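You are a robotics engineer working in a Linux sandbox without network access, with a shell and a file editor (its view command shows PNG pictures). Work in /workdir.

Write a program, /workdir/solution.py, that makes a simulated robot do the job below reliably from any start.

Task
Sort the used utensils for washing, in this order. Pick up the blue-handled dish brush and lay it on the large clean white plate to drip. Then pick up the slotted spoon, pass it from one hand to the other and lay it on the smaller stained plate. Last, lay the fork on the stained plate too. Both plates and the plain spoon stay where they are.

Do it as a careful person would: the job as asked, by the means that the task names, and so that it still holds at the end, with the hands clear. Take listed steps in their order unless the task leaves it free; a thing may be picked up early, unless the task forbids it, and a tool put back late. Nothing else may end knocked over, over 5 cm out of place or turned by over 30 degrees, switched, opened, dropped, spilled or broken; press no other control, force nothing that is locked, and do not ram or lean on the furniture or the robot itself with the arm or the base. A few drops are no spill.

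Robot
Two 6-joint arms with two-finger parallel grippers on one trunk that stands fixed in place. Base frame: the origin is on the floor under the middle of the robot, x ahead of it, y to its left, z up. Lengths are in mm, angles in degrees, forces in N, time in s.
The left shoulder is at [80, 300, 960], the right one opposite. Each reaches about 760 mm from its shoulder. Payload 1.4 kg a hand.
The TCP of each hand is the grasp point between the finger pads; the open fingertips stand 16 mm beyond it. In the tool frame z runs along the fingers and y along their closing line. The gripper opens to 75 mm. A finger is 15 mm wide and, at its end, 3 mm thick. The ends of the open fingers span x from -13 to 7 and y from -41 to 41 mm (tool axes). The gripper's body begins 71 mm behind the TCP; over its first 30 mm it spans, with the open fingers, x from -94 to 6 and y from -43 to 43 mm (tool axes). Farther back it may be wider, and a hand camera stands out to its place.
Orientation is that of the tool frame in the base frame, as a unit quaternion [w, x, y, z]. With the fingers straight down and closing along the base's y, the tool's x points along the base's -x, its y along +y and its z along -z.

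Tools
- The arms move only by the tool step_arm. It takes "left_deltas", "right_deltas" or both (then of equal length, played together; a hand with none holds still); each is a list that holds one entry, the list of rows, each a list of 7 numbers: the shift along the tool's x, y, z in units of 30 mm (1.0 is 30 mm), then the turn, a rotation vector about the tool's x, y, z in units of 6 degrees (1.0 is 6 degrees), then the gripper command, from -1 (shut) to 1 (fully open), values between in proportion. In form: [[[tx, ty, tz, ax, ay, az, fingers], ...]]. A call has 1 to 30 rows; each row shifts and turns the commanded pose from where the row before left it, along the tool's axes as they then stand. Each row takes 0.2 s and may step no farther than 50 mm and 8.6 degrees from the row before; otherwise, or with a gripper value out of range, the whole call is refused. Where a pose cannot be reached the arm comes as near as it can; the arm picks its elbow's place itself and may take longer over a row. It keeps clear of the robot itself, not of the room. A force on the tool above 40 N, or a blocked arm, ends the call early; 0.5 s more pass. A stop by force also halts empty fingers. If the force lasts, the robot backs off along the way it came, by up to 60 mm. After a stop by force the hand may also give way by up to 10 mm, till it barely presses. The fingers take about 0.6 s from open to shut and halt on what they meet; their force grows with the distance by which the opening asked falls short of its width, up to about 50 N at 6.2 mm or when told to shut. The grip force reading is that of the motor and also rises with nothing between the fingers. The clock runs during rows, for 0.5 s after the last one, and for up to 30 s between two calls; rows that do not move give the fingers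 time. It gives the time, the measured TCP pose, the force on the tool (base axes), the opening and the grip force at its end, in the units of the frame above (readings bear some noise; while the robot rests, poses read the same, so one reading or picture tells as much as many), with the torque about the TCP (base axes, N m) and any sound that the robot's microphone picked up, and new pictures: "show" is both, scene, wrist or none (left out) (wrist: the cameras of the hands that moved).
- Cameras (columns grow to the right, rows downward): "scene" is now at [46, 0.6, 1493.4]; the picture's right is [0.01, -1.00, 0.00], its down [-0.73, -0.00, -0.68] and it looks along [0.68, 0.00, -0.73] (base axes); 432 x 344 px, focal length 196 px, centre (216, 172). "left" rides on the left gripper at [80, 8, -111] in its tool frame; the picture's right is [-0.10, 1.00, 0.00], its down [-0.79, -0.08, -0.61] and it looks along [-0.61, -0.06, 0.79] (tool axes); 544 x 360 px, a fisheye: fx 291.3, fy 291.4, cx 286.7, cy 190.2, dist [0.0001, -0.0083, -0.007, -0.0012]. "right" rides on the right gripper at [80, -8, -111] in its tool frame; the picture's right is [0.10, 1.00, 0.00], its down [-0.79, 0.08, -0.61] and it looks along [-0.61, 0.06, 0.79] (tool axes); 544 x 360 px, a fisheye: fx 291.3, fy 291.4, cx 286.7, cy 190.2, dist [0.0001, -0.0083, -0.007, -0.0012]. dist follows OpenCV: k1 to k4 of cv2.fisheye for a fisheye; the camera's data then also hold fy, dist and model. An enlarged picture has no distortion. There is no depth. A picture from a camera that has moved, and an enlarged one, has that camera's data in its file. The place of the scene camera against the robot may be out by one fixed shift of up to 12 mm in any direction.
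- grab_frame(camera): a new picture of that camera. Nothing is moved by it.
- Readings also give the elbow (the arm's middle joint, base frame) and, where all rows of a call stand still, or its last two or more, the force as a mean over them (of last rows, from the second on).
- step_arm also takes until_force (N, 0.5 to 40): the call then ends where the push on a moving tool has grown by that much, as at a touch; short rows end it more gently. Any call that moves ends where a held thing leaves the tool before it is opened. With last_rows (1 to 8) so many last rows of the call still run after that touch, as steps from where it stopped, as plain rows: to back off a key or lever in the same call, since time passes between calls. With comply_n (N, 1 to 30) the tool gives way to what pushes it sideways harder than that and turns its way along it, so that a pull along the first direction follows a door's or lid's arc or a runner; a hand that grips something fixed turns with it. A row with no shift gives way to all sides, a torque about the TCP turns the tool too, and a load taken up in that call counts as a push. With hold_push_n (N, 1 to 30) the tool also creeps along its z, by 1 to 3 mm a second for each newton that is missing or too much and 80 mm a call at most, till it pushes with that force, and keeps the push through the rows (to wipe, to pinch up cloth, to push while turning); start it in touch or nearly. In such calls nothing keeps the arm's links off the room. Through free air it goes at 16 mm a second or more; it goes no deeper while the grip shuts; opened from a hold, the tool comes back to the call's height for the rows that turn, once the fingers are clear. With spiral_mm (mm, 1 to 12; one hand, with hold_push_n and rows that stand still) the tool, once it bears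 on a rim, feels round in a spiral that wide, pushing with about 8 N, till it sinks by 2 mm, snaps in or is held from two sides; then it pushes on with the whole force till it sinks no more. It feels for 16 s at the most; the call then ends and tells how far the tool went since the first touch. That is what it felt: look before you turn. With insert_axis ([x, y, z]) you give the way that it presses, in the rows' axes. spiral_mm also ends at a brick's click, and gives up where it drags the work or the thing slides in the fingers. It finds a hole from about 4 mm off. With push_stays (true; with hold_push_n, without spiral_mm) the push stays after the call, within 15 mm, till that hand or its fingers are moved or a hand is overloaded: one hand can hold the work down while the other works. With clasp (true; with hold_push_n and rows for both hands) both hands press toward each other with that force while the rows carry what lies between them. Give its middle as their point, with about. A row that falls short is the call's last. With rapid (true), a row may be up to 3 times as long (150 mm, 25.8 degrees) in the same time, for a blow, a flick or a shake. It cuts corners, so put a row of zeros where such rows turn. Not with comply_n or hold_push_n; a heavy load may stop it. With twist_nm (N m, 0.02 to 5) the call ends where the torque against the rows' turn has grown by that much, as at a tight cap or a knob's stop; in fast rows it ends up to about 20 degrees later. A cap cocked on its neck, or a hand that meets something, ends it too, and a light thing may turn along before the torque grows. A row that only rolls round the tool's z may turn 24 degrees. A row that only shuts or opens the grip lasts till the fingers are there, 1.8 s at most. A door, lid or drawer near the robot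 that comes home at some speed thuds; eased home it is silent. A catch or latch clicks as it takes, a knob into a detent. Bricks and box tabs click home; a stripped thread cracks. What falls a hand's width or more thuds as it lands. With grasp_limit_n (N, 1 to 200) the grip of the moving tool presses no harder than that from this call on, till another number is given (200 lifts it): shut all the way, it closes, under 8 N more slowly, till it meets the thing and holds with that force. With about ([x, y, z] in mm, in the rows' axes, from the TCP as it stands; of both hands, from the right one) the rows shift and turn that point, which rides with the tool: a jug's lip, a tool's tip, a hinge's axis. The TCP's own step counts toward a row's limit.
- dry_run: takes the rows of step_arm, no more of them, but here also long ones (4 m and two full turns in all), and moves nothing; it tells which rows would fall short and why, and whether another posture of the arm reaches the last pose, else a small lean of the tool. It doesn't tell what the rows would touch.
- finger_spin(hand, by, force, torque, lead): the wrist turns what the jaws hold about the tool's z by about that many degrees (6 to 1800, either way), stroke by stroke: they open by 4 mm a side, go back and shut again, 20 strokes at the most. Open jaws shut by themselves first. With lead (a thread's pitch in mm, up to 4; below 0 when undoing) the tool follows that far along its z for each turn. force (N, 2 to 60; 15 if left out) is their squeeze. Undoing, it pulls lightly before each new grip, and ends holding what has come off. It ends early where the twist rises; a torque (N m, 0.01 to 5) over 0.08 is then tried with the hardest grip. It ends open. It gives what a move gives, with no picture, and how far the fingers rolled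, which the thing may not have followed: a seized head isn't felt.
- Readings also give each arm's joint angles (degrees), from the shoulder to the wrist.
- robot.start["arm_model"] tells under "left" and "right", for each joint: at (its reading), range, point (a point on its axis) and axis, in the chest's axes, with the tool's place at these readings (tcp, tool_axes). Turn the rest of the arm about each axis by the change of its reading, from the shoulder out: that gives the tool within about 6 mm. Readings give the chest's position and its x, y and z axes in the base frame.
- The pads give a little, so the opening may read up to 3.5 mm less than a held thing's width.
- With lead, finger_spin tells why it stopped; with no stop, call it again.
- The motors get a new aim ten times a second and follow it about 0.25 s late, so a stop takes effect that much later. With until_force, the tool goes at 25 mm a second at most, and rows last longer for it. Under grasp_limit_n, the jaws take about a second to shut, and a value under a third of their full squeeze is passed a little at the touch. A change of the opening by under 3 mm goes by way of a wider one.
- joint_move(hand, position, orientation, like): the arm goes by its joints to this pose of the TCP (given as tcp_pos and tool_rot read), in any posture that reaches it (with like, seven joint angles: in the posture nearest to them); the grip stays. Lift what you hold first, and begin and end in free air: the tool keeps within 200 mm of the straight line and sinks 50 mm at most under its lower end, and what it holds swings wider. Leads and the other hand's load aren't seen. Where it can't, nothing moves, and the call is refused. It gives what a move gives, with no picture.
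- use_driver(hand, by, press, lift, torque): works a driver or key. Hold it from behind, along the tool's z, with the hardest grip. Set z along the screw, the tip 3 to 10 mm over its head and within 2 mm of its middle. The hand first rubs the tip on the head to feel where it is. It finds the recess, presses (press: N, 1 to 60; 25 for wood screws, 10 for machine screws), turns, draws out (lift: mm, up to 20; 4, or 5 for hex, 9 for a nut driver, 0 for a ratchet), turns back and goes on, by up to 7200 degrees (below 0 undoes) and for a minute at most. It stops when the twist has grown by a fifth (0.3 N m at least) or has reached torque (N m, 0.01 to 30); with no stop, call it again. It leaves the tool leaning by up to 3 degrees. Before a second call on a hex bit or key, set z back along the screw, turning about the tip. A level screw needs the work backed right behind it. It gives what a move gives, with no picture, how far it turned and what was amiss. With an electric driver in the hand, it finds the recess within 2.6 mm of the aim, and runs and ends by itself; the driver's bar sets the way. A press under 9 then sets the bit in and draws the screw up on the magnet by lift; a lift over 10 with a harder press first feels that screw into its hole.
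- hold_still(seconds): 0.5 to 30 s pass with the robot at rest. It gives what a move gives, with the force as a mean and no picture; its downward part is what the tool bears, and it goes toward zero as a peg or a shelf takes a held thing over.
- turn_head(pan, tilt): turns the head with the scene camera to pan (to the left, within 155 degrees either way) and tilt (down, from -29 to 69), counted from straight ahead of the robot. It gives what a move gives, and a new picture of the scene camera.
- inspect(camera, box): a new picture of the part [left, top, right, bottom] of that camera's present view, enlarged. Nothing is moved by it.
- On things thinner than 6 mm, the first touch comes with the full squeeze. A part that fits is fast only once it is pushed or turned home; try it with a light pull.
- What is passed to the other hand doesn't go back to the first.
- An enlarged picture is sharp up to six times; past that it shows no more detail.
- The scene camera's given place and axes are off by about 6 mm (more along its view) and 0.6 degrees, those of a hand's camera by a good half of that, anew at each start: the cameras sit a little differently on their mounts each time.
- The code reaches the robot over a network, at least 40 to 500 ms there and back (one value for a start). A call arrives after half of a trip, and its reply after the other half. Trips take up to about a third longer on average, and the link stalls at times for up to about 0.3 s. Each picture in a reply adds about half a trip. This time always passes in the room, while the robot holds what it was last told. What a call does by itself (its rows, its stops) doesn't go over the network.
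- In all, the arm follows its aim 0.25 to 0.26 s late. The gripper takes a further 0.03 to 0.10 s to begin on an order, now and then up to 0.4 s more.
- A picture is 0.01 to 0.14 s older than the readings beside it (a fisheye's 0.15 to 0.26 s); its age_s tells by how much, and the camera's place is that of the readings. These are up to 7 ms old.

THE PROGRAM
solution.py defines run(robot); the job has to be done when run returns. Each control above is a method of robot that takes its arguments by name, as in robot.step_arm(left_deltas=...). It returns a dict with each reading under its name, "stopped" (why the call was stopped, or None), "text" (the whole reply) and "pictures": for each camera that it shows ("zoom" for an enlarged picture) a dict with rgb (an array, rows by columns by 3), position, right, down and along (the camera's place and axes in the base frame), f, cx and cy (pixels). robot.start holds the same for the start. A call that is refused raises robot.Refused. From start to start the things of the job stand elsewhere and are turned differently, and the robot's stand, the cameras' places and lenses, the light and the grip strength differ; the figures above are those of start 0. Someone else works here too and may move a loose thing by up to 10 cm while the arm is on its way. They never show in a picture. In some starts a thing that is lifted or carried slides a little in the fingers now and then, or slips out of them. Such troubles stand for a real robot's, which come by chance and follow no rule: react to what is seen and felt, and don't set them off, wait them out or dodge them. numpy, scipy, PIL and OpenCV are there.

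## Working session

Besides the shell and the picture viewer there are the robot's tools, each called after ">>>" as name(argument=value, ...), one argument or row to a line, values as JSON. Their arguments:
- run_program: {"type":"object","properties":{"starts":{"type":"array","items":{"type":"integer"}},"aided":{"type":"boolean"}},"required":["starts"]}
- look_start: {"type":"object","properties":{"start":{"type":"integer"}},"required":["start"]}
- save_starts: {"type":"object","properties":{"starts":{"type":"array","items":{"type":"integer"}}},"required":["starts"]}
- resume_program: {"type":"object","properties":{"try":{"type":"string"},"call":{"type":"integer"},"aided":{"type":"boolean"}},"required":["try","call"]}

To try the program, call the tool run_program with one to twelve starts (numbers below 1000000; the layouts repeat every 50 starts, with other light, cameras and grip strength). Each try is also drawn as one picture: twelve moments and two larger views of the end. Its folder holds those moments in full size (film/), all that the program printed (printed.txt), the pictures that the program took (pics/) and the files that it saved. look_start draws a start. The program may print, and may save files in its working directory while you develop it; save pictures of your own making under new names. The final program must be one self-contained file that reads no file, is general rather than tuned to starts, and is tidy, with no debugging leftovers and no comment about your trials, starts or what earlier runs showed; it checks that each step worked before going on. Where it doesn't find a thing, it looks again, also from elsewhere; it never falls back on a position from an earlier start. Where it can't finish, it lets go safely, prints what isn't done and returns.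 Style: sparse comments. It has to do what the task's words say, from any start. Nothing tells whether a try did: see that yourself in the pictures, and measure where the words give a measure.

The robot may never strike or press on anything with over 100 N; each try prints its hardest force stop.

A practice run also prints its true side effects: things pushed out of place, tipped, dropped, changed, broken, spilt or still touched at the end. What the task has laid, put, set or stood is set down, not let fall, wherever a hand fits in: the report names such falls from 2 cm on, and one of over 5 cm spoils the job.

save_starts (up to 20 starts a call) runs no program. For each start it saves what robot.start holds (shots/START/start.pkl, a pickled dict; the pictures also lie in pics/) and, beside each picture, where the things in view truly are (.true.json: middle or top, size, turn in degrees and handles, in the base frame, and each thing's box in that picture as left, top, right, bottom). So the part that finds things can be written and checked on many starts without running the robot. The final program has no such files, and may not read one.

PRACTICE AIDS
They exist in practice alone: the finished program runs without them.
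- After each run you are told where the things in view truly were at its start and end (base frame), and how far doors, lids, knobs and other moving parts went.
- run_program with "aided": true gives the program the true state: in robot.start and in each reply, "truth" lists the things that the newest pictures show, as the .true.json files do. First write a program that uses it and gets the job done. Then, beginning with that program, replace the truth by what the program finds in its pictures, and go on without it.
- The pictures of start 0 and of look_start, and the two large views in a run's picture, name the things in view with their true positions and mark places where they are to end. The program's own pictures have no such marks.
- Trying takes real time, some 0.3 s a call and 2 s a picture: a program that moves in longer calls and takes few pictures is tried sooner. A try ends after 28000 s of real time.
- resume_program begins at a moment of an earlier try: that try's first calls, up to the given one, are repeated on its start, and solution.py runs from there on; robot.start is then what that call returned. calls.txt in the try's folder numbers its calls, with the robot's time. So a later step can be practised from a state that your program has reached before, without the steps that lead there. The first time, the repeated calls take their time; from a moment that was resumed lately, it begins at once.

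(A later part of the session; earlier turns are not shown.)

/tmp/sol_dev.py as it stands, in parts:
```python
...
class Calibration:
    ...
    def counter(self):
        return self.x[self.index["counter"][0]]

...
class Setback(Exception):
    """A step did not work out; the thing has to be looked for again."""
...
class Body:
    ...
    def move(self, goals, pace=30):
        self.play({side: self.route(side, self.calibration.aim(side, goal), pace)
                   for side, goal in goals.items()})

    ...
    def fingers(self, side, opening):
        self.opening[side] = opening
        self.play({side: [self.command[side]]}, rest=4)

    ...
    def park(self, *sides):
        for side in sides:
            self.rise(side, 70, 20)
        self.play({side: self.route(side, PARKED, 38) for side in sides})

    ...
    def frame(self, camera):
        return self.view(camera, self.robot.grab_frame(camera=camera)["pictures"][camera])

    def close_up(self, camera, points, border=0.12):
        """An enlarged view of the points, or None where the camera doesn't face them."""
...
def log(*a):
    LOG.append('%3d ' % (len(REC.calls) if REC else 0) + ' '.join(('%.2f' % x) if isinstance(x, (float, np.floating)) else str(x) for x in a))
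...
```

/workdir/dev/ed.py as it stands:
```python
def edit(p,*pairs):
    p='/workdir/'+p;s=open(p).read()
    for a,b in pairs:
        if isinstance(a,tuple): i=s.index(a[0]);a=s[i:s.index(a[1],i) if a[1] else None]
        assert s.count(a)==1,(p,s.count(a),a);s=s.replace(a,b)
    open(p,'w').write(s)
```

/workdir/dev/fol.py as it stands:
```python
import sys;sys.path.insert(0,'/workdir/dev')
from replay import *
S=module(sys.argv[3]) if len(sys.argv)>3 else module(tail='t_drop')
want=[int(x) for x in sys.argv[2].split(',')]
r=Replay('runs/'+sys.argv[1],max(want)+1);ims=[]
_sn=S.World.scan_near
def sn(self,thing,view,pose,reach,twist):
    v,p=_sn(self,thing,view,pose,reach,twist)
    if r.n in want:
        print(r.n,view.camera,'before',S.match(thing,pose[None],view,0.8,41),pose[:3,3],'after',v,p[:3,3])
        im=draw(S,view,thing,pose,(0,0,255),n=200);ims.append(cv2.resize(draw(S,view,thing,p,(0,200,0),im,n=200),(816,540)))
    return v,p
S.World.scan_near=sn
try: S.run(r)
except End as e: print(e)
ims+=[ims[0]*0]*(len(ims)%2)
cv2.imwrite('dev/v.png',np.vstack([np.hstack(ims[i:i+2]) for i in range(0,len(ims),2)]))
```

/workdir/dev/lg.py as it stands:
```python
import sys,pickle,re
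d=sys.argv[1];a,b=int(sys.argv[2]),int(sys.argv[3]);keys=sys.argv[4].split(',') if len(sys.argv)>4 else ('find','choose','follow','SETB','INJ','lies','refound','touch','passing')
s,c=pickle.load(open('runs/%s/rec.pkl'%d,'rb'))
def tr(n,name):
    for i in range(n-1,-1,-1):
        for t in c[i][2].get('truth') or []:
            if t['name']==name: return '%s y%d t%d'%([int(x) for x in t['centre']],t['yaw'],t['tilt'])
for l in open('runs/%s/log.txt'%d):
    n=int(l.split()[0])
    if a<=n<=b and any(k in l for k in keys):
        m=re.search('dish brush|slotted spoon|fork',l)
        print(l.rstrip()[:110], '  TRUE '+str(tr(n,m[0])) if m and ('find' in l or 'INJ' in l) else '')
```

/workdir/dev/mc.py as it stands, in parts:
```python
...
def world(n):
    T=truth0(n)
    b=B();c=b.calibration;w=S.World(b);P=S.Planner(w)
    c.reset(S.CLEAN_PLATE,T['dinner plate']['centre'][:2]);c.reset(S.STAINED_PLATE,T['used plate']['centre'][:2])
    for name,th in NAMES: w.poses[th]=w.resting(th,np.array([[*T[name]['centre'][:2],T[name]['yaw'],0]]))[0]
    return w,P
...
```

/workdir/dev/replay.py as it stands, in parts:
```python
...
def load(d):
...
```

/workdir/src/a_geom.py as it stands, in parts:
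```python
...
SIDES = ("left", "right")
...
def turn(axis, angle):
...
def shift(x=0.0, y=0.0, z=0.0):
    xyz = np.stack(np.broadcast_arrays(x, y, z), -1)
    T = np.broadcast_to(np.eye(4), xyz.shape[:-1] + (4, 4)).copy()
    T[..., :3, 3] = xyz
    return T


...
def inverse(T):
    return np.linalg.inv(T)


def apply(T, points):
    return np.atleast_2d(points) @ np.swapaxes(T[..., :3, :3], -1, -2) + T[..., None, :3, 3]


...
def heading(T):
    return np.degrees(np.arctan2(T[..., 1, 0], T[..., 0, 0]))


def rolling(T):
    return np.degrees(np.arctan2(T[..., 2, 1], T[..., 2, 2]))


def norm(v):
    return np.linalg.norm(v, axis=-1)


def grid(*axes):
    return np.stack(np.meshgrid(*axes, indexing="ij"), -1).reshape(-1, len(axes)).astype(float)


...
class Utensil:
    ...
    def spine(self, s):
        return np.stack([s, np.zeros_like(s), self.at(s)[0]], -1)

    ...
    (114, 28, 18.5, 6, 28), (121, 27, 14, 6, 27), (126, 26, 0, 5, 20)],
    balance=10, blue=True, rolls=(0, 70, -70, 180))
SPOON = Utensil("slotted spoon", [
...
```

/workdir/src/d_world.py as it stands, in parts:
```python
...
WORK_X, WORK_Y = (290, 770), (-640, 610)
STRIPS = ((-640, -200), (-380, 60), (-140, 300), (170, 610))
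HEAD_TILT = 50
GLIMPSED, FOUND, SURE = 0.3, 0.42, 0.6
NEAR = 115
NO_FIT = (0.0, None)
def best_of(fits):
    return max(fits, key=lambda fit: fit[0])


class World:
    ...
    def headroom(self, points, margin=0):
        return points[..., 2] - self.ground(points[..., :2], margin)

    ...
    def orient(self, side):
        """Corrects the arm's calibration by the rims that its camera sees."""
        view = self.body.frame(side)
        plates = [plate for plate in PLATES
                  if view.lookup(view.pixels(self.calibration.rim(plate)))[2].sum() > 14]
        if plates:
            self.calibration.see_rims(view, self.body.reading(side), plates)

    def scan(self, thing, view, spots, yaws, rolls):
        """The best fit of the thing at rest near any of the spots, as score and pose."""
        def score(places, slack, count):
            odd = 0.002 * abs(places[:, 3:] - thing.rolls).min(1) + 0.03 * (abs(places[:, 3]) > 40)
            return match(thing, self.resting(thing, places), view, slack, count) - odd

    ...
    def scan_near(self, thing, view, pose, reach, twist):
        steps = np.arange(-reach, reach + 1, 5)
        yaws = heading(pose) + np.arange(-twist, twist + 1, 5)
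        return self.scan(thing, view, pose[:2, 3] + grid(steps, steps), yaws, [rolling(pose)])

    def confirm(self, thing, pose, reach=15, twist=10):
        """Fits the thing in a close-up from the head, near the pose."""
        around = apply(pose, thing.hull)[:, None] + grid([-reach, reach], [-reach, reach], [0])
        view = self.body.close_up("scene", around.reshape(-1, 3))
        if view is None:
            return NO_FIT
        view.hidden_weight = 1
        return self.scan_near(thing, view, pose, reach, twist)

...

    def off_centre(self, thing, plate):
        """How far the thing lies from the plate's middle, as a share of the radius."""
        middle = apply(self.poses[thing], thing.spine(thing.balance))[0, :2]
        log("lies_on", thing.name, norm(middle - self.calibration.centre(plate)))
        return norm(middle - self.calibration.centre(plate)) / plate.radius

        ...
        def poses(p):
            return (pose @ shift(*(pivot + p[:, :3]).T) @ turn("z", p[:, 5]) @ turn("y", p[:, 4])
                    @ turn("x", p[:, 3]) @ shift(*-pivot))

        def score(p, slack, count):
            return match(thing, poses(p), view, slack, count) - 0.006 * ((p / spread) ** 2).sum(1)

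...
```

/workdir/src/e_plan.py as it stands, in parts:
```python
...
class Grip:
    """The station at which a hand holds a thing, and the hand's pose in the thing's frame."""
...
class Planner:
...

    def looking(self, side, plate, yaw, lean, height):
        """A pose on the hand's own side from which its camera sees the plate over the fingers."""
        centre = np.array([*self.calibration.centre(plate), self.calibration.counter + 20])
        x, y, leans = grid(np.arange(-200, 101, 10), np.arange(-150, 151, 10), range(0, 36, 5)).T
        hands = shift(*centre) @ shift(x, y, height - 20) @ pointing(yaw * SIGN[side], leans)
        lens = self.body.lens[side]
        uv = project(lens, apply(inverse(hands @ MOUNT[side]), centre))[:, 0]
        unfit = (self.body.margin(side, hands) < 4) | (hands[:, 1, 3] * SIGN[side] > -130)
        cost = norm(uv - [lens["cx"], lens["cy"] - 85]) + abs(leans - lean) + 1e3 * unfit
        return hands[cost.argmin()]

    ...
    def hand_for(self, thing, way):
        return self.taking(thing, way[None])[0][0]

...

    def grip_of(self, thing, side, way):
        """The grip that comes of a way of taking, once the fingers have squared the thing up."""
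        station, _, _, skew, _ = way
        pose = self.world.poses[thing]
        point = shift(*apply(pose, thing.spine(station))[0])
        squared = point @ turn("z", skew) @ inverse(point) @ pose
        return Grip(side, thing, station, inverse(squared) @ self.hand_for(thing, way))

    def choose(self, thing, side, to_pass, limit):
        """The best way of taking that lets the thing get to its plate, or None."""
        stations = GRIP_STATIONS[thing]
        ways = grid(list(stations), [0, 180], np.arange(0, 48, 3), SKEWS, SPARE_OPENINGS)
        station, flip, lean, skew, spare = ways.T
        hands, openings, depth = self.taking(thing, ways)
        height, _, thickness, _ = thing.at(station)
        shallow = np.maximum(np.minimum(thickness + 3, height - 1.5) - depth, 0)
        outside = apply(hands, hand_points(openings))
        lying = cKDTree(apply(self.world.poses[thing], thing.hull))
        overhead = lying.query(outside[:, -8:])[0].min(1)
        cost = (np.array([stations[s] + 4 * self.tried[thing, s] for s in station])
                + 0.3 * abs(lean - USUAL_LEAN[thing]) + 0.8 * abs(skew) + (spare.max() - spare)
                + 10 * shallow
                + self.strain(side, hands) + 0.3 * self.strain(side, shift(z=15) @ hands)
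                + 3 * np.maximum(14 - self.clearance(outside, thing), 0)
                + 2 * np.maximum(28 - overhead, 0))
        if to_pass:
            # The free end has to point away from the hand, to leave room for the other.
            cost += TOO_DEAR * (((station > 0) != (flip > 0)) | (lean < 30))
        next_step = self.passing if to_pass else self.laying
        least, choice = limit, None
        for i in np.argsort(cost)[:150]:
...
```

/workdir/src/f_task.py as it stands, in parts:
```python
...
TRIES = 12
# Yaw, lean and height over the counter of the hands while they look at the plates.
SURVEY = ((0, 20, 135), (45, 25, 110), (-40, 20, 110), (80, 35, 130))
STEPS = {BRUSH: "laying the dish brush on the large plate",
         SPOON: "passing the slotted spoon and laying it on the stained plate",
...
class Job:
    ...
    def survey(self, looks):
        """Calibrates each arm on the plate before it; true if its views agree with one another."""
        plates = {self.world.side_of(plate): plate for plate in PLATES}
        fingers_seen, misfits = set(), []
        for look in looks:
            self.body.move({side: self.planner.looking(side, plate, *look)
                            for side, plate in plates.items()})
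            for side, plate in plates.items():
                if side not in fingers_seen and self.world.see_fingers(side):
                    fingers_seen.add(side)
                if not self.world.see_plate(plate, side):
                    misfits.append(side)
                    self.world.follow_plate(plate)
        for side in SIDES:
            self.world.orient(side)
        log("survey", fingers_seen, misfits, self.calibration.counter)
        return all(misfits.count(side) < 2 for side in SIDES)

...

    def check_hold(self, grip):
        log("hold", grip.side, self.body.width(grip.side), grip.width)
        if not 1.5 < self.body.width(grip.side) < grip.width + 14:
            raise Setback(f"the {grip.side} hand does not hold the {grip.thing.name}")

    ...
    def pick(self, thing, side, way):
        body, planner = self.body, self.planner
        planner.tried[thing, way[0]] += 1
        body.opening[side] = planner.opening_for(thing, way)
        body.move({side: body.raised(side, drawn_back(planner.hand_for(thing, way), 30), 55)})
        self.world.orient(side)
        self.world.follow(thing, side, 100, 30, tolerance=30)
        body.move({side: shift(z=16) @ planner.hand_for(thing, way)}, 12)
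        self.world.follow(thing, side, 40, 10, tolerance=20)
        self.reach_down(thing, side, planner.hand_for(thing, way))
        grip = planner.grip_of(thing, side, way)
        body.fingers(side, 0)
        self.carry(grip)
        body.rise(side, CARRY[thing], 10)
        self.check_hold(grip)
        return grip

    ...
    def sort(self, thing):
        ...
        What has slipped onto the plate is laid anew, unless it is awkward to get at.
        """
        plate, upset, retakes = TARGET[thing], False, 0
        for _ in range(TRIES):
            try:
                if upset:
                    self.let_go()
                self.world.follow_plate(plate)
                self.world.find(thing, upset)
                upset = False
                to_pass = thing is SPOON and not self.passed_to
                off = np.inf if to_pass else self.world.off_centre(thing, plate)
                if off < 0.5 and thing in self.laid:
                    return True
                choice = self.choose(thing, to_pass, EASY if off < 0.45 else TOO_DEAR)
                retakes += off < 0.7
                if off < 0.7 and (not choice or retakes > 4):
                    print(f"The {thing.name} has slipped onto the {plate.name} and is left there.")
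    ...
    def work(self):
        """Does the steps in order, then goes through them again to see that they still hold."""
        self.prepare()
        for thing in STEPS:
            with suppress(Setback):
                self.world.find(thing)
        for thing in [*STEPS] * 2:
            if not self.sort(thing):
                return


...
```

View /workdir/dev/v.png

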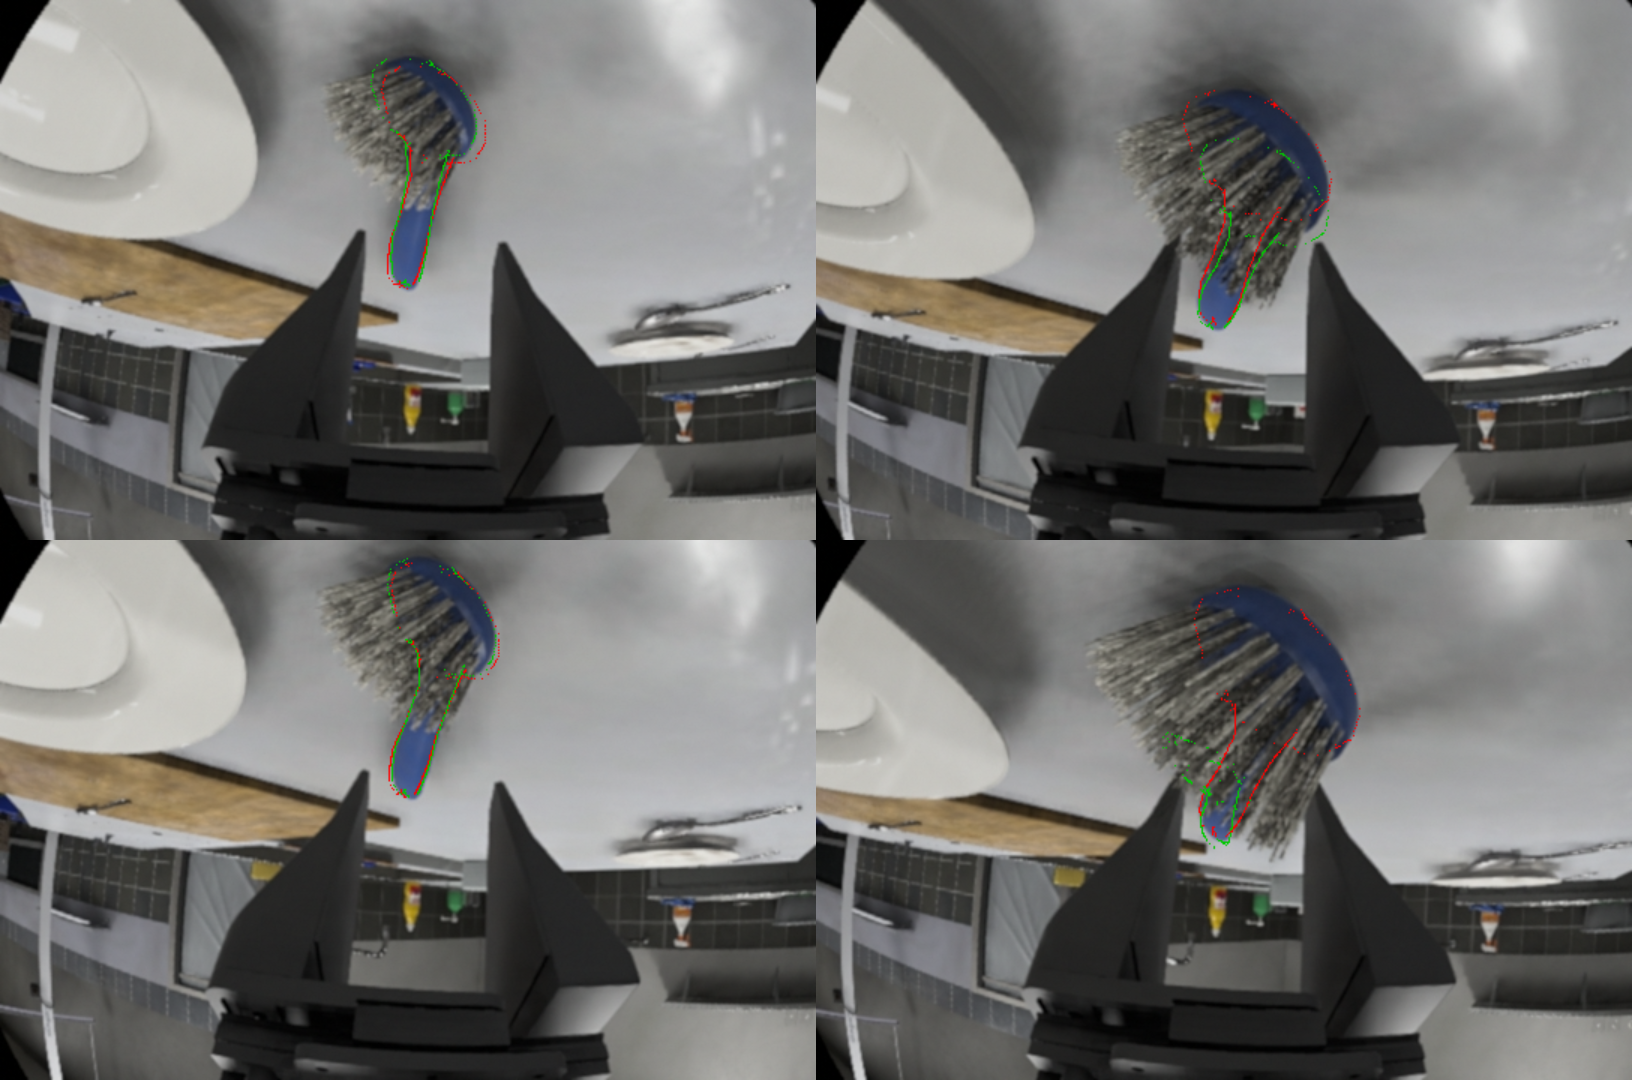

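```bash
cd /workdir; python3 dev/lg.py 020_start2 250 460 find,choose,follow,SETB,INJ | head -50; echo; python3 dev/lg.py 020_start31 200 460 find,choose,follow,SETB,INJ | tail -50 | head -24
```

```text
251  ! INJECT fork 0.39 [551.6 318.  955.6]   TRUE [528, 318, 869] y164 t174
251 SETBACK fork: injected 
266 find fork 0.47 -175.64   TRUE [528, 318, 869] y164 t174
266 choose fork left [ 28. 180.  30.   0.  26.] 16.14 
269 follow fork 0.33 [-0.5  0.4 -0. ] 0.77 
271 follow fork 0.26 [-1.3 -0.5  0. ] -0.49 
271 SETBACK fork: the fork is not where it was seen 
285 find fork 0.49 -173.58   TRUE [528, 318, 869] y164 t174
285 choose fork left [ 28. 180.  30.   0.  26.] 20.76 
288 follow fork 0.34 [0.6 0.5 0. ] 0.84 
290 follow fork 0.25 [-1.7 -0.8  0. ] -0.54 
290 SETBACK fork: the fork is not where it was seen 
304 find fork 0.48 -178.04   TRUE [528, 318, 869] y164 t174
304 choose fork left [ 28. 180.  36.   0.  26.] 26.19 
307 follow fork 0.30 [-1.9  1.4  0. ] 0.81 
307 SETBACK fork: the fork is not where it was seen 
321 find fork 0.49 -173.27   TRUE [528, 318, 869] y164 t174
321 choose fork left [ 28. 180.  30.   0.  26.] 28.14 
324 follow fork 0.33 [ 0.1  0.3 -0.1] 0.51 
326 follow fork 0.23 [-0.6  0.3  0. ] 0.25 
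326 SETBACK fork: the fork is not where it was seen 
340 find fork 0.48 -172.93   TRUE [528, 318, 869] y164 t174
340 choose fork left [ 28. 180.  30.   0.  26.] 33.13 
343 follow fork 0.33 [-0.6  1.  -0.1] 0.69 
345 follow fork 0.25 [-0.5 -0.3  0. ] -0.38 
345 SETBACK fork: the fork is not where it was seen 
359 find fork 0.48 -175.18   TRUE [528, 318, 869] y164 t174
359 choose fork left [ 28. 180.  30.   0.  26.] 36.46 
362 follow fork 0.34 [ 1.   0.5 -0. ] 1.17 
364 follow fork 0.24 [-2.8  0.4  0. ] -0.92 
364 SETBACK fork: the fork is not where it was seen 
378 find fork 0.48 -175.09   TRUE [528, 318, 869] y164 t174
378 choose fork left [ 28. 180.  30.   0.  26.] 40.58 
381 follow fork 0.33 [ 1.3  0.  -0.1] 0.70 
383 follow fork 0.27 [-3.6  0.9  0. ] -0.41 
383 SETBACK fork: the fork is not where it was seen 
397 find fork 0.50 -173.34   TRUE [528, 318, 869] y164 t174
397 choose fork left [ 28. 180.  30.   0.  26.] 45.34 
400 follow fork 0.33 [-0.1  0.6 -0. ] 1.11 
402 follow fork 0.25 [-2.1  0.3  0. ] -0.62 
402 SETBACK fork: the fork is not where it was seen 
416 find fork 0.48 -174.14   TRUE [528, 318, 869] y164 t174
416 choose fork left [ 28. 180.  30.   0.  26.] 50.25 
419 follow fork 0.31 [-0.6  1.4 -0.1] 0.94 
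421 follow fork 0.26 [-0.7 -0.2  0. ] -0.33 
421 SETBACK fork: the fork is not where it was seen 
435 find fork 0.48 -173.24   TRUE [528, 318, 869] y164 t174
435 choose fork left [ 28. 180.  33.   0.  26.] 54.72 
438 follow fork 0.34 [ 0.6  0.7 -0. ] 1.08 
440 follow fork 0.22 [-4.   0.9  0. ] -0.47 

261 find fork 0.78 0.00   TRUE [471, 430, 878] y24 t0
261 choose fork left [-25.   0.  21.   0.  26.] 5.39 
264 follow fork 0.77 [2.7 1.1 0.1] -0.90 
266 follow fork 0.67 [-2.7  0.2  0. ] 0.53 
279  ! INJECT fork 0.70 [464.5 238.9 958.3]   TRUE [478, 209, 876] y-22 t104
279 SETBACK fork: injected 
304 find fork 0.53 2.53   TRUE [478, 209, 876] y-22 t104
304 choose fork left None 150 
304 choose fork right None 150 
304 SETBACK fork: the fork is out of reach 
315 find fork 0.46 4.25   TRUE [478, 209, 876] y-22 t104
315 choose fork left None 150 
315 choose fork right None 150 
315 SETBACK fork: the fork is out of reach 
326 find fork 0.45 173.41   TRUE [478, 209, 876] y-22 t104
326 choose fork left None 150 
326 choose fork right None 150 
326 SETBACK fork: the fork is out of reach 
337 find fork 0.47 2.27   TRUE [478, 209, 876] y-22 t104
337 choose fork left None 150 
337 choose fork right None 150 
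337 SETBACK fork: the fork is out of reach 
348 find fork 0.45 172.15   TRUE [478, 209, 876] y-22 t104
348 choose fork left None 150 
```

```bash
cd /workdir; python3 dev/fol.py 020_start2 266,269,271 dev/sol_020.py
```

```text
Starting over with the dish brush: injected
Starting over with the dish brush: injected
Starting over with the slotted spoon: injected
Starting over with the slotted spoon: injected
Starting over with the fork: injected
266 scene before [0.4] [533.7 325.7 882.9] after 0.2524716479183513 [530.2 324.4 882.9]
269 left before [0.7] [530.5 324.3 882.9] after 0.3335680116549533 [530.  324.8 882.9]
271 left before [0.6] [530.  324.8 882.9] after 0.2628690160047713 [528.7 324.3 882.9]
Starting over with the fork: the fork is not where it was seen
end
```

View /workdir/dev/v.png

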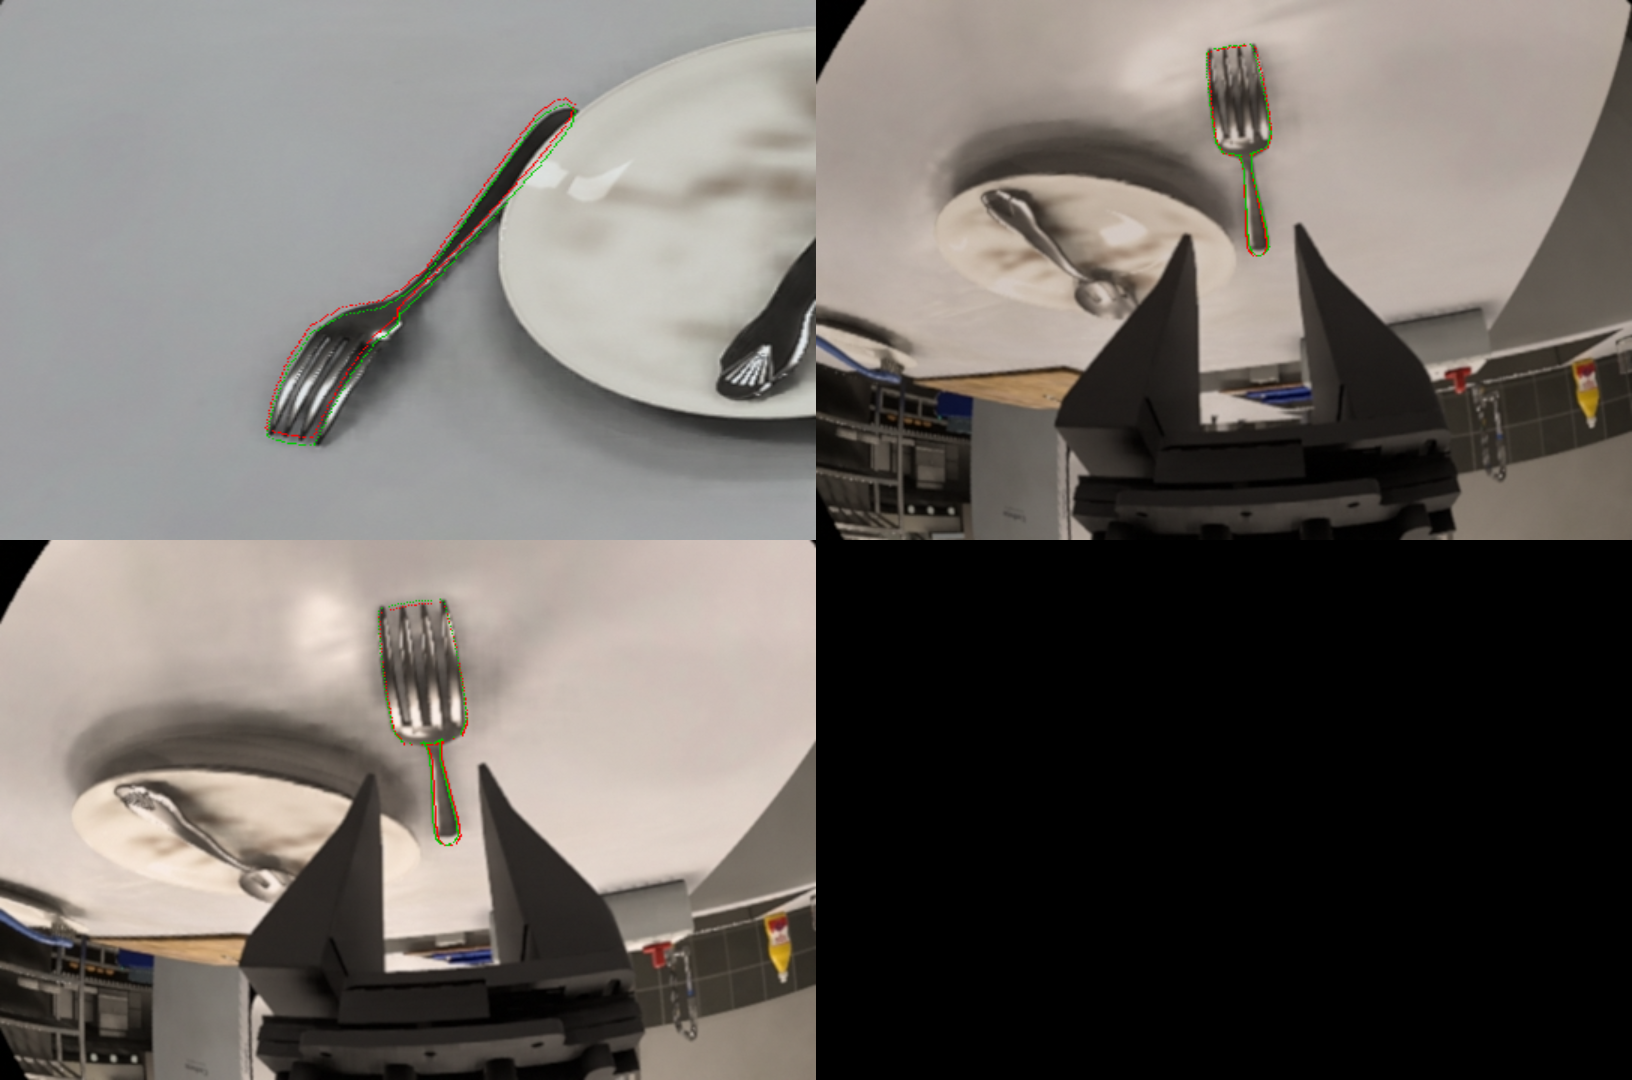

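```bash
cd /workdir; cat dev/replay.py; python3 dev/fol.py 020_start31 304,315 dev/sol_020.py; ls runs/020_start31/pics | tail -5
```

```text
import pickle,glob,hashlib,cv2,numpy as np,os,json,importlib.util,sys
class End(BaseException): pass
def load(d):
    start,calls=pickle.load(open(d+'/rec.pkl','rb'))
    files={}
    for f in glob.glob(d+'/pics/*.png'):
        im=np.ascontiguousarray(cv2.imread(f)[...,::-1]);files[hashlib.md5(im.tobytes()).hexdigest()]=(f,im)
    for r in [start]+[c[2] for c in calls]:
        for p in r['pictures'].values():
            p['file'],p['rgb']=files[p['rgb']]
    return start,calls
class Replay:
    replay=True
    class Refused(Exception): pass
    def __init__(s,d,stop=None): s.start,s.calls=load(d);s.n=0;s.stop=stop or len(s.calls)
    def __getattr__(s,name):
        def call(**k):
            if s.n>=s.stop: raise End('end')
            c=s.calls[s.n]
            if c[0]!=name: raise End('diverged at %d: %s vs %s'%(s.n+1,name,c[0]))
            s.n+=1;return c[2]
        return call
def module(path=None,tail=None):
    src=open(path).read() if path else ''.join(open(f).read() for f in sorted(glob.glob('/workdir/src/[a-z]_*.py')))+open('/workdir/dev/tail_common.py').read()+(open('/workdir/dev/%s.py'%tail).read() if tail else '')
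    import types;m=types.ModuleType('sol');sys.modules['sol']=m
    open('/tmp/sol_dev.py','w').write(src)
    exec(compile(src,'/tmp/sol_dev.py','exec'),m.__dict__);return m
def truth0(n):
    T={}
    for c in ('scene','left','right'):
        f='/workdir/shots/%d/pics/000_%s.true.json'%(n%50,c)
        if os.path.exists(f): T.update({t['name']:t for t in json.load(open(f))['things']})
    return T
def draw(S,view,thing,pose,col=(0,0,255),im=None,n=60):
    im=np.ascontiguousarray(view.rgb[...,::-1]).astype(np.uint8) if im is None else im
    eye=(np.linalg.inv(pose)@view.pose)[:3,3]
    uv=view.pixels(S.apply(pose,thing.outline(eye[None],n)[0]))
    for u,v in uv:
        if 0<=u<im.shape[1]-1 and 0<=v<im.shape[0]-1: im[int(round(v)),int(round(u))]=col
    return im
def picview(S,f,camera='scene'):
    p=json.load(open(f[:-4]+'.json'));p['rgb']=cv2.imread(f)[...,::-1]
    T=np.eye(4);T[:3,3]=p['position'];T[:3,:3]=np.c_[p['right'],p['down'],p['along']]
    return S.View(camera,p,T)
Starting over with the dish brush: injected
Starting over with the dish brush: injected
Starting over with the dish brush: the right hand does not hold the dish brush
Starting over with the slotted spoon: injected
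Starting over with the slotted spoon: injected
Starting over with the slotted spoon: injected
Starting over with the fork: injected
Starting over with the fork: the fork is out of reach
315 scene before [0.4] [300.9 353.4 870.2] after 0.43647052798209146 [300.3 349.9 870.2]
Starting over with the fork: the fork is out of reach
end
468_zoom.png
469_zoom.json
469_zoom.png
470_zoom.json
470_zoom.png
```

View /workdir/dev/v.png

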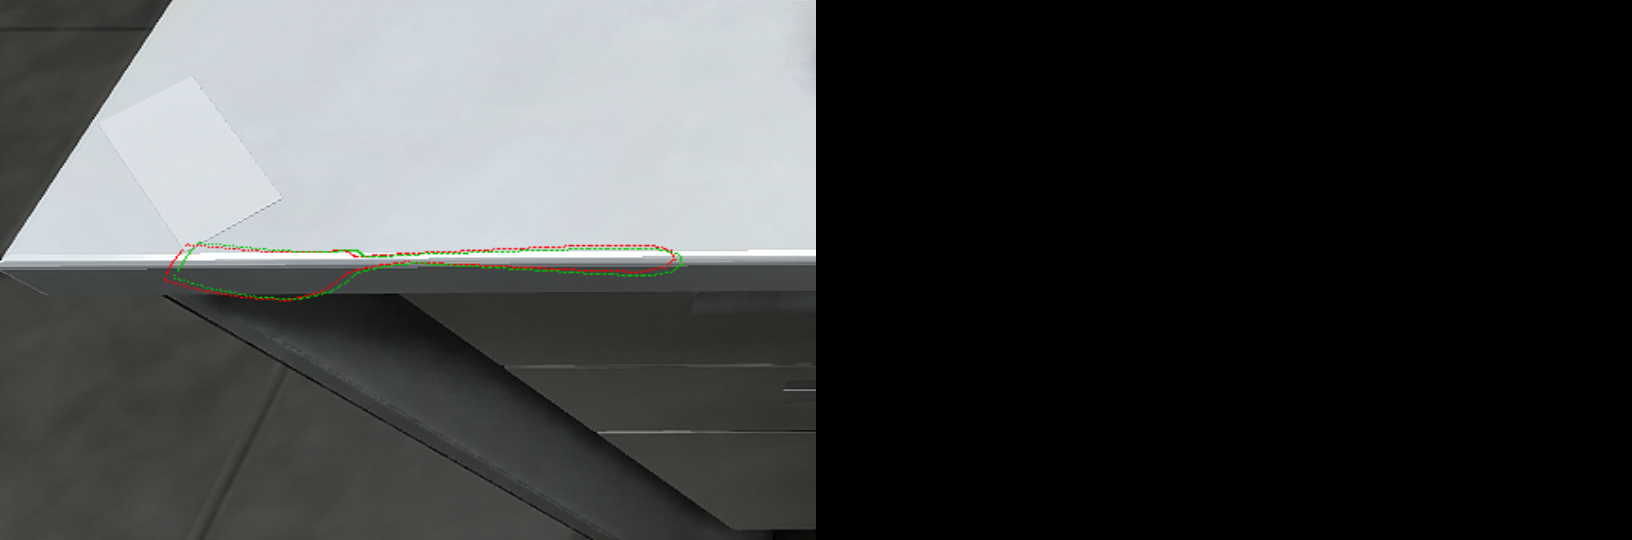

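```bash
cd /workdir; python3 dev/fol.py 020_start31 294,295,296,297 dev/sol_020.py | grep -v Starting
```

```text
294 scene before [0.4] [301.  345.5 870.2] after 0.43419899175277277 [300.7 350.7 870.2]
297 scene before [0.2] [ 733.4 -236.6  870.2] after 0.3695502858922257 [ 730.9 -238.1  870.2]
end
```

View /workdir/dev/v.png

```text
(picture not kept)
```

```bash
cd /workdir; sed -n 280,304p runs/020_start31/calls.txt | cut -c1-150; python3 dev/lg.py 020_start31 279 304 find,rim,lies,choose
```

```text
280 439.5 s step_arm
281 440.9 s step_arm
282 443.0 s step_arm
283 446.4 s step_arm
284 446.5 s inspect
285 446.8 s inspect
286 448.2 s inspect
287 448.7 s inspect
288 454.1 s inspect
289 454.6 s inspect
290 459.2 s inspect
291 459.7 s inspect
292 464.1 s inspect
293 464.6 s inspect
294 467.2 s inspect
295 468.9 s turn_head
296 469.0 s inspect
297 472.8 s inspect
298 473.3 s inspect
299 477.7 s inspect
300 478.2 s inspect
301 482.4 s inspect
302 482.8 s inspect
303 485.2 s inspect
304 486.9 s turn_head
284 rim scene 0 
304 find fork 0.53 2.53   TRUE [478, 209, 876] y-22 t104
304 lies_on fork 451.87 
304 choose fork left None 150 
304 choose fork right None 150 
```

```bash
cd /workdir; ls runs/020_start31/pics | grep -E '^28[3-7]'; python3 - <<'E'
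import cv2,numpy as np,glob
fs=[glob.glob('/workdir/runs/020_start31/pics/%d_*.png'%n)[0] for n in (284,285)]
cv2.imwrite('/workdir/dev/v.png',np.hstack([cv2.resize(cv2.imread(f),None,fx=600/cv2.imread(f).shape[0],fy=600/cv2.imread(f).shape[0]) for f in fs]))
E
```

```text
Traceback (most recent call last):
  File "<stdin>", line 2, in <module>
IndexError: list index out of range
```

View /workdir/dev/v.png

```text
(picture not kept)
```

```bash
cd /workdir; cat > dev/pic.py <<'E'
import sys;sys.path.insert(0,'/workdir/dev')
from replay import *
s,c=load('runs/'+sys.argv[1])
ims=[p['rgb'][...,::-1] for n in sys.argv[2].split(',') for p in c[int(n)-1][2]['pictures'].values()]
cv2.imwrite('dev/v.png',np.hstack([cv2.resize(i,None,fx=500/i.shape[0],fy=500/i.shape[0]) for i in ims]))
E
python3 dev/pic.py 020_start31 284,285
```

```text
(no output)
```

View /workdir/dev/v.png

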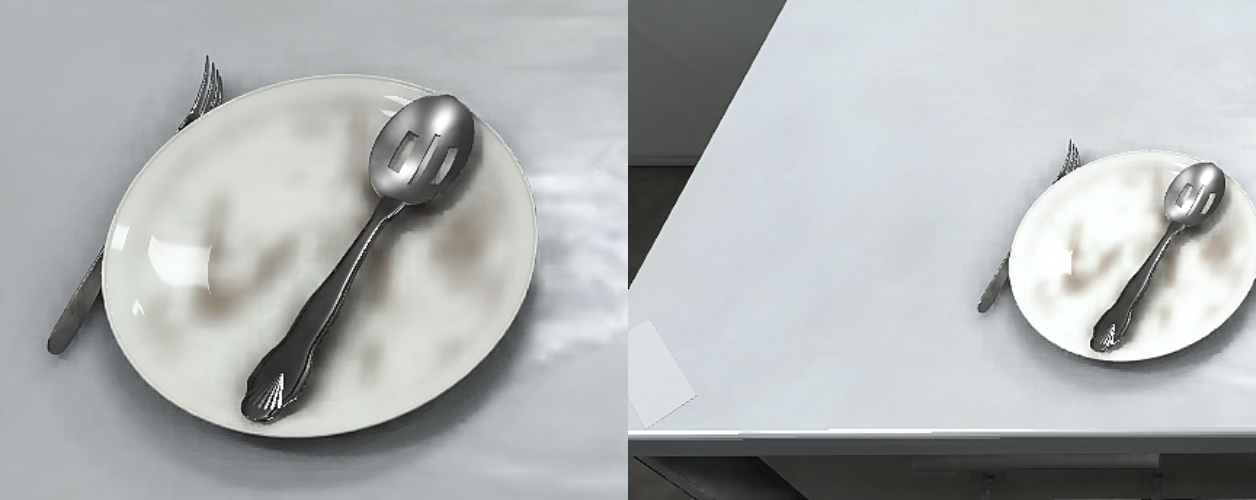

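```bash
cd /workdir/dev; cat ed.py; head -30 lag.py; cat t_full.py; python3 - <<'E'
from ed import edit
edit('src/a_geom.py',
 ('rolls=(0, 70, -70, 180))','rolls=(0, 70, -70, 145, -145))'),
 ('def norm(v):','''def wrapped(angle):
    return (angle + 180) % 360 - 180


def norm(v):'''))
edit('src/d_world.py',
 ('GLIMPSED, FOUND, SURE = 0.3, 0.42, 0.6','GLIMPSED, FOUND, CLEAR, SURE = 0.3, 0.42, 0.5, 0.6'),
 ('''            odd = 0.002 * abs(places[:, 3:] - thing.rolls).min(1) + 0.03 * (abs(places[:, 3]) > 40)
''','''            roll = places[:, 3]
            odd = (0.002 * abs(wrapped(roll[:, None] - thing.rolls)).min(1)
                   + 0.03 * (abs(roll) > 40))
'''),
 (('    def confirm(self','    def off_centre'),'''    def confirm(self, thing, pose, camera="scene", reach=15):
        """Fits the thing in a close-up, near the pose."""
        around = apply(pose, thing.hull)[:, None] + grid([-reach, reach], [-reach, reach], [0])
        view = self.body.close_up(camera, around.reshape(-1, 3))
        if view is None:
            return NO_FIT
        view.hidden_weight = 1
        return self.scan_near(thing, view, pose, reach, 10)

    def search(self, thing, rolls, x_range, y_range, camera="scene", border=0):
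        """The best fit of the thing, turned any way, with its middle in that part of the room."""
        wider = np.array([-border, border])
        region = self.region(x_range + wider, y_range + wider)
        view = self.body.frame(camera) if camera in SIDES else self.body.close_up(camera, region, 0)
        if view is None:
            return NO_FIT
        view.hidden_weight = 1
        spots = grid(np.arange(*x_range, 6), np.arange(*y_range, 6))
        value, pose = self.scan(thing, view, spots, np.arange(0, 360, 6), rolls)
        if value < FOUND - 0.1:
            return NO_FIT
        closer, pose = self.confirm(thing, pose, camera)
        return (value + closer) / 2, pose

    def accept(self, thing, fits):
        """Takes the best of the fits if it is good enough; one far from the last counts less."""
        last = self.poses.get(thing)
        value, pose = best_of(
            (value - 0.15 * (last is not None and norm((pose - last)[:2, 3]) > 1.5 * NEAR), pose)
            for value, pose in fits if pose is not None)
        log("find", thing.name, value, pose is not None and rolling(pose))
        if value >= FOUND:
            self.poses[thing] = pose
        return value >= FOUND

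    def find(self, thing, upset=False):
        """Looks with the head where the thing was last, near there and everywhere; true if found.

        After an upset it may lie on its side or back.
        """
        fits, last = [], self.poses.get(thing)
        rolls = thing.rolls if upset else (0,)
        if last is not None and not upset:
            fits.append(self.confirm(thing, last))
        if last is not None and best_of(fits)[0] < SURE:
            around = last[:2, 3, None] + [-NEAR, NEAR]
            fits.append(self.search(thing, rolls, *around, border=thing.ends[1]))
        if best_of(fits)[0] < SURE:
            fits += [self.search(thing, rolls, WORK_X, strip) for strip in STRIPS]
        return self.accept(thing, fits)

    def follow(self, thing, side, reach, twist, tolerance):
        """Fits the thing in the hand's view, about where it was thought; gives the fit's score."""
        before = self.poses[thing]
        value, pose = self.scan_near(thing, self.body.frame(side), before, reach, twist)
        log("follow", thing.name, value, pose is not None and (pose - before)[:3, 3], pose is not None and heading(pose) - heading(before))
        if value < GLIMPSED or norm(apply(pose - before, thing.hull)).max() > tolerance:
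            raise Setback(f"the {thing.name} is not where it was seen")
        self.poses[thing] = pose
        return value

'''),
 ('return max(fits, key=lambda fit: fit[0])','return max(fits, key=lambda fit: fit[0], default=NO_FIT)'))
edit('src/e_plan.py',
 ('''    def looking(self, side, plate, yaw, lean, height):
        """A pose on the hand's own side from which its camera sees the plate over the fingers."""
        centre = np.array([*self.calibration.centre(plate), self.calibration.counter + 20])
''','''    def looking(self, side, spot, yaw, lean, height):
        """A pose on the hand's own side from which its camera sees the spot over the fingers."""
        centre = np.array([*spot, self.calibration.counter + 20])
'''),
 (('    def grip_of','    def choose'),'''    def squared(self, thing, station, skew):
        """The pose into which the closing fingers swing a thing that lies askew between them."""
        pose = self.world.poses[thing]
        pivot = shift(*apply(pose, thing.spine(station)).T)
        return pivot @ turn("z", skew) @ inverse(pivot) @ pose

    def grip_of(self, thing, side, way):
        station, _, _, skew, _ = way
        squared = self.squared(thing, station, skew)[0]
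        return Grip(side, thing, station, inverse(squared) @ self.hand_for(thing, way))

'''),
 ('''        overhead = lying.query(outside[:, -8:])[0].min(1)
''','''        overhead = lying.query(outside[:, -8:])[0].min(1)
        swung = apply(self.squared(thing, station, skew), thing.hull)
        knock = np.maximum(-3 - self.world.headroom(swung).min(1), 0)
'''),
 ('+ 10 * shallow\n','+ 10 * (shallow + knock)\n'))
edit('src/f_task.py',
 ('''            self.body.move({side: self.planner.looking(side, plate, *look)
''','''            self.body.move({side: self.planner.looking(side, self.calibration.centre(plate), *look)
'''),
 ('''    def check_hold(self''','''    def locate(self, thing, upset):
        """Finds the thing with the head's camera, or else with the hands' cameras."""
        if self.world.find(thing, upset):
            return
        fits = []
        for strip in STRIPS:
            side = "left" if np.mean(strip) > 0 else "right"
            spot = np.mean(WORK_X), np.mean(strip)
            self.body.move({side: self.planner.looking(side, spot, *OVERVIEW)})
            self.world.orient(side)
            fits.append(self.world.search(thing, thing.rolls, WORK_X, strip, side))
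            self.body.park(side)
        if not self.world.accept(thing, fits):
            raise Setback(f"the {thing.name} is not to be seen")

    def check_hold(self'''),
 ('''STEPS = {''','''OVERVIEW = (0, 20, 170)
STEPS = {'''),
 ('''while they look at the plates.''','''while they look at plates or counter.'''),
 ('''        self.world.follow(thing, side, 100, 30, tolerance=30)
''','''        in_plain_view = self.world.follow(thing, side, 100, 30, tolerance=30) > CLEAR
'''),
 ('''        self.world.follow(thing, side, 40, 10, tolerance=20)
''','''        if in_plain_view:
            self.world.follow(thing, side, 40, 10, tolerance=20)
'''),
 ('''                self.world.find(thing, upset)
                upset''','''                self.locate(thing, upset)
                upset'''),
 ('''            with suppress(Setback):
                self.world.find(thing)
''','''            self.world.find(thing)
'''))
E
cd ..; sh dev/build.sh t_full; grep -n 'looking(' dev/*.py | grep -v sol_ | grep -v clean_v1 | head
```

```text
def edit(p,*pairs):
    p='/workdir/'+p;s=open(p).read()
    for a,b in pairs:
        if isinstance(a,tuple): i=s.index(a[0]);a=s[i:s.index(a[1],i) if a[1] else None]
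        assert s.count(a)==1,(p,s.count(a),a);s=s.replace(a,b)
    open(p,'w').write(s)
import sys,pickle,numpy as np
from scipy.spatial.transform import Rotation as R
np.set_printoptions(precision=1,suppress=True)
d=sys.argv[1];a,b=int(sys.argv[2]),int(sys.argv[3]);side=sys.argv[4]
start,calls=pickle.load(open('runs/%s/rec.pkl'%d,'rb'))
p=np.array(start[side+'_tcp_pos']);w,x,y,z=start[side+'_tool_rot'];M=R.from_quat([x,y,z,w]);m=p.copy()
for i,(n,k,r) in enumerate(calls):
    if side+'_deltas' not in k: continue
    p0,m0=p.copy(),m
    for row in k[side+'_deltas'][0]: p=p+M.apply(np.array(row[:3])*30);M=M*R.from_rotvec(np.array(row[3:6])*6,degrees=True)
    m=np.array(r[side+'_tcp_pos'])
    if a<=i+1<=b: print(i+1,len(k[side+'_deltas'][0]),'cmd',p-p0,'went',m-m0,'lag',m-p)
def main(robot):
    _run(robot)
```

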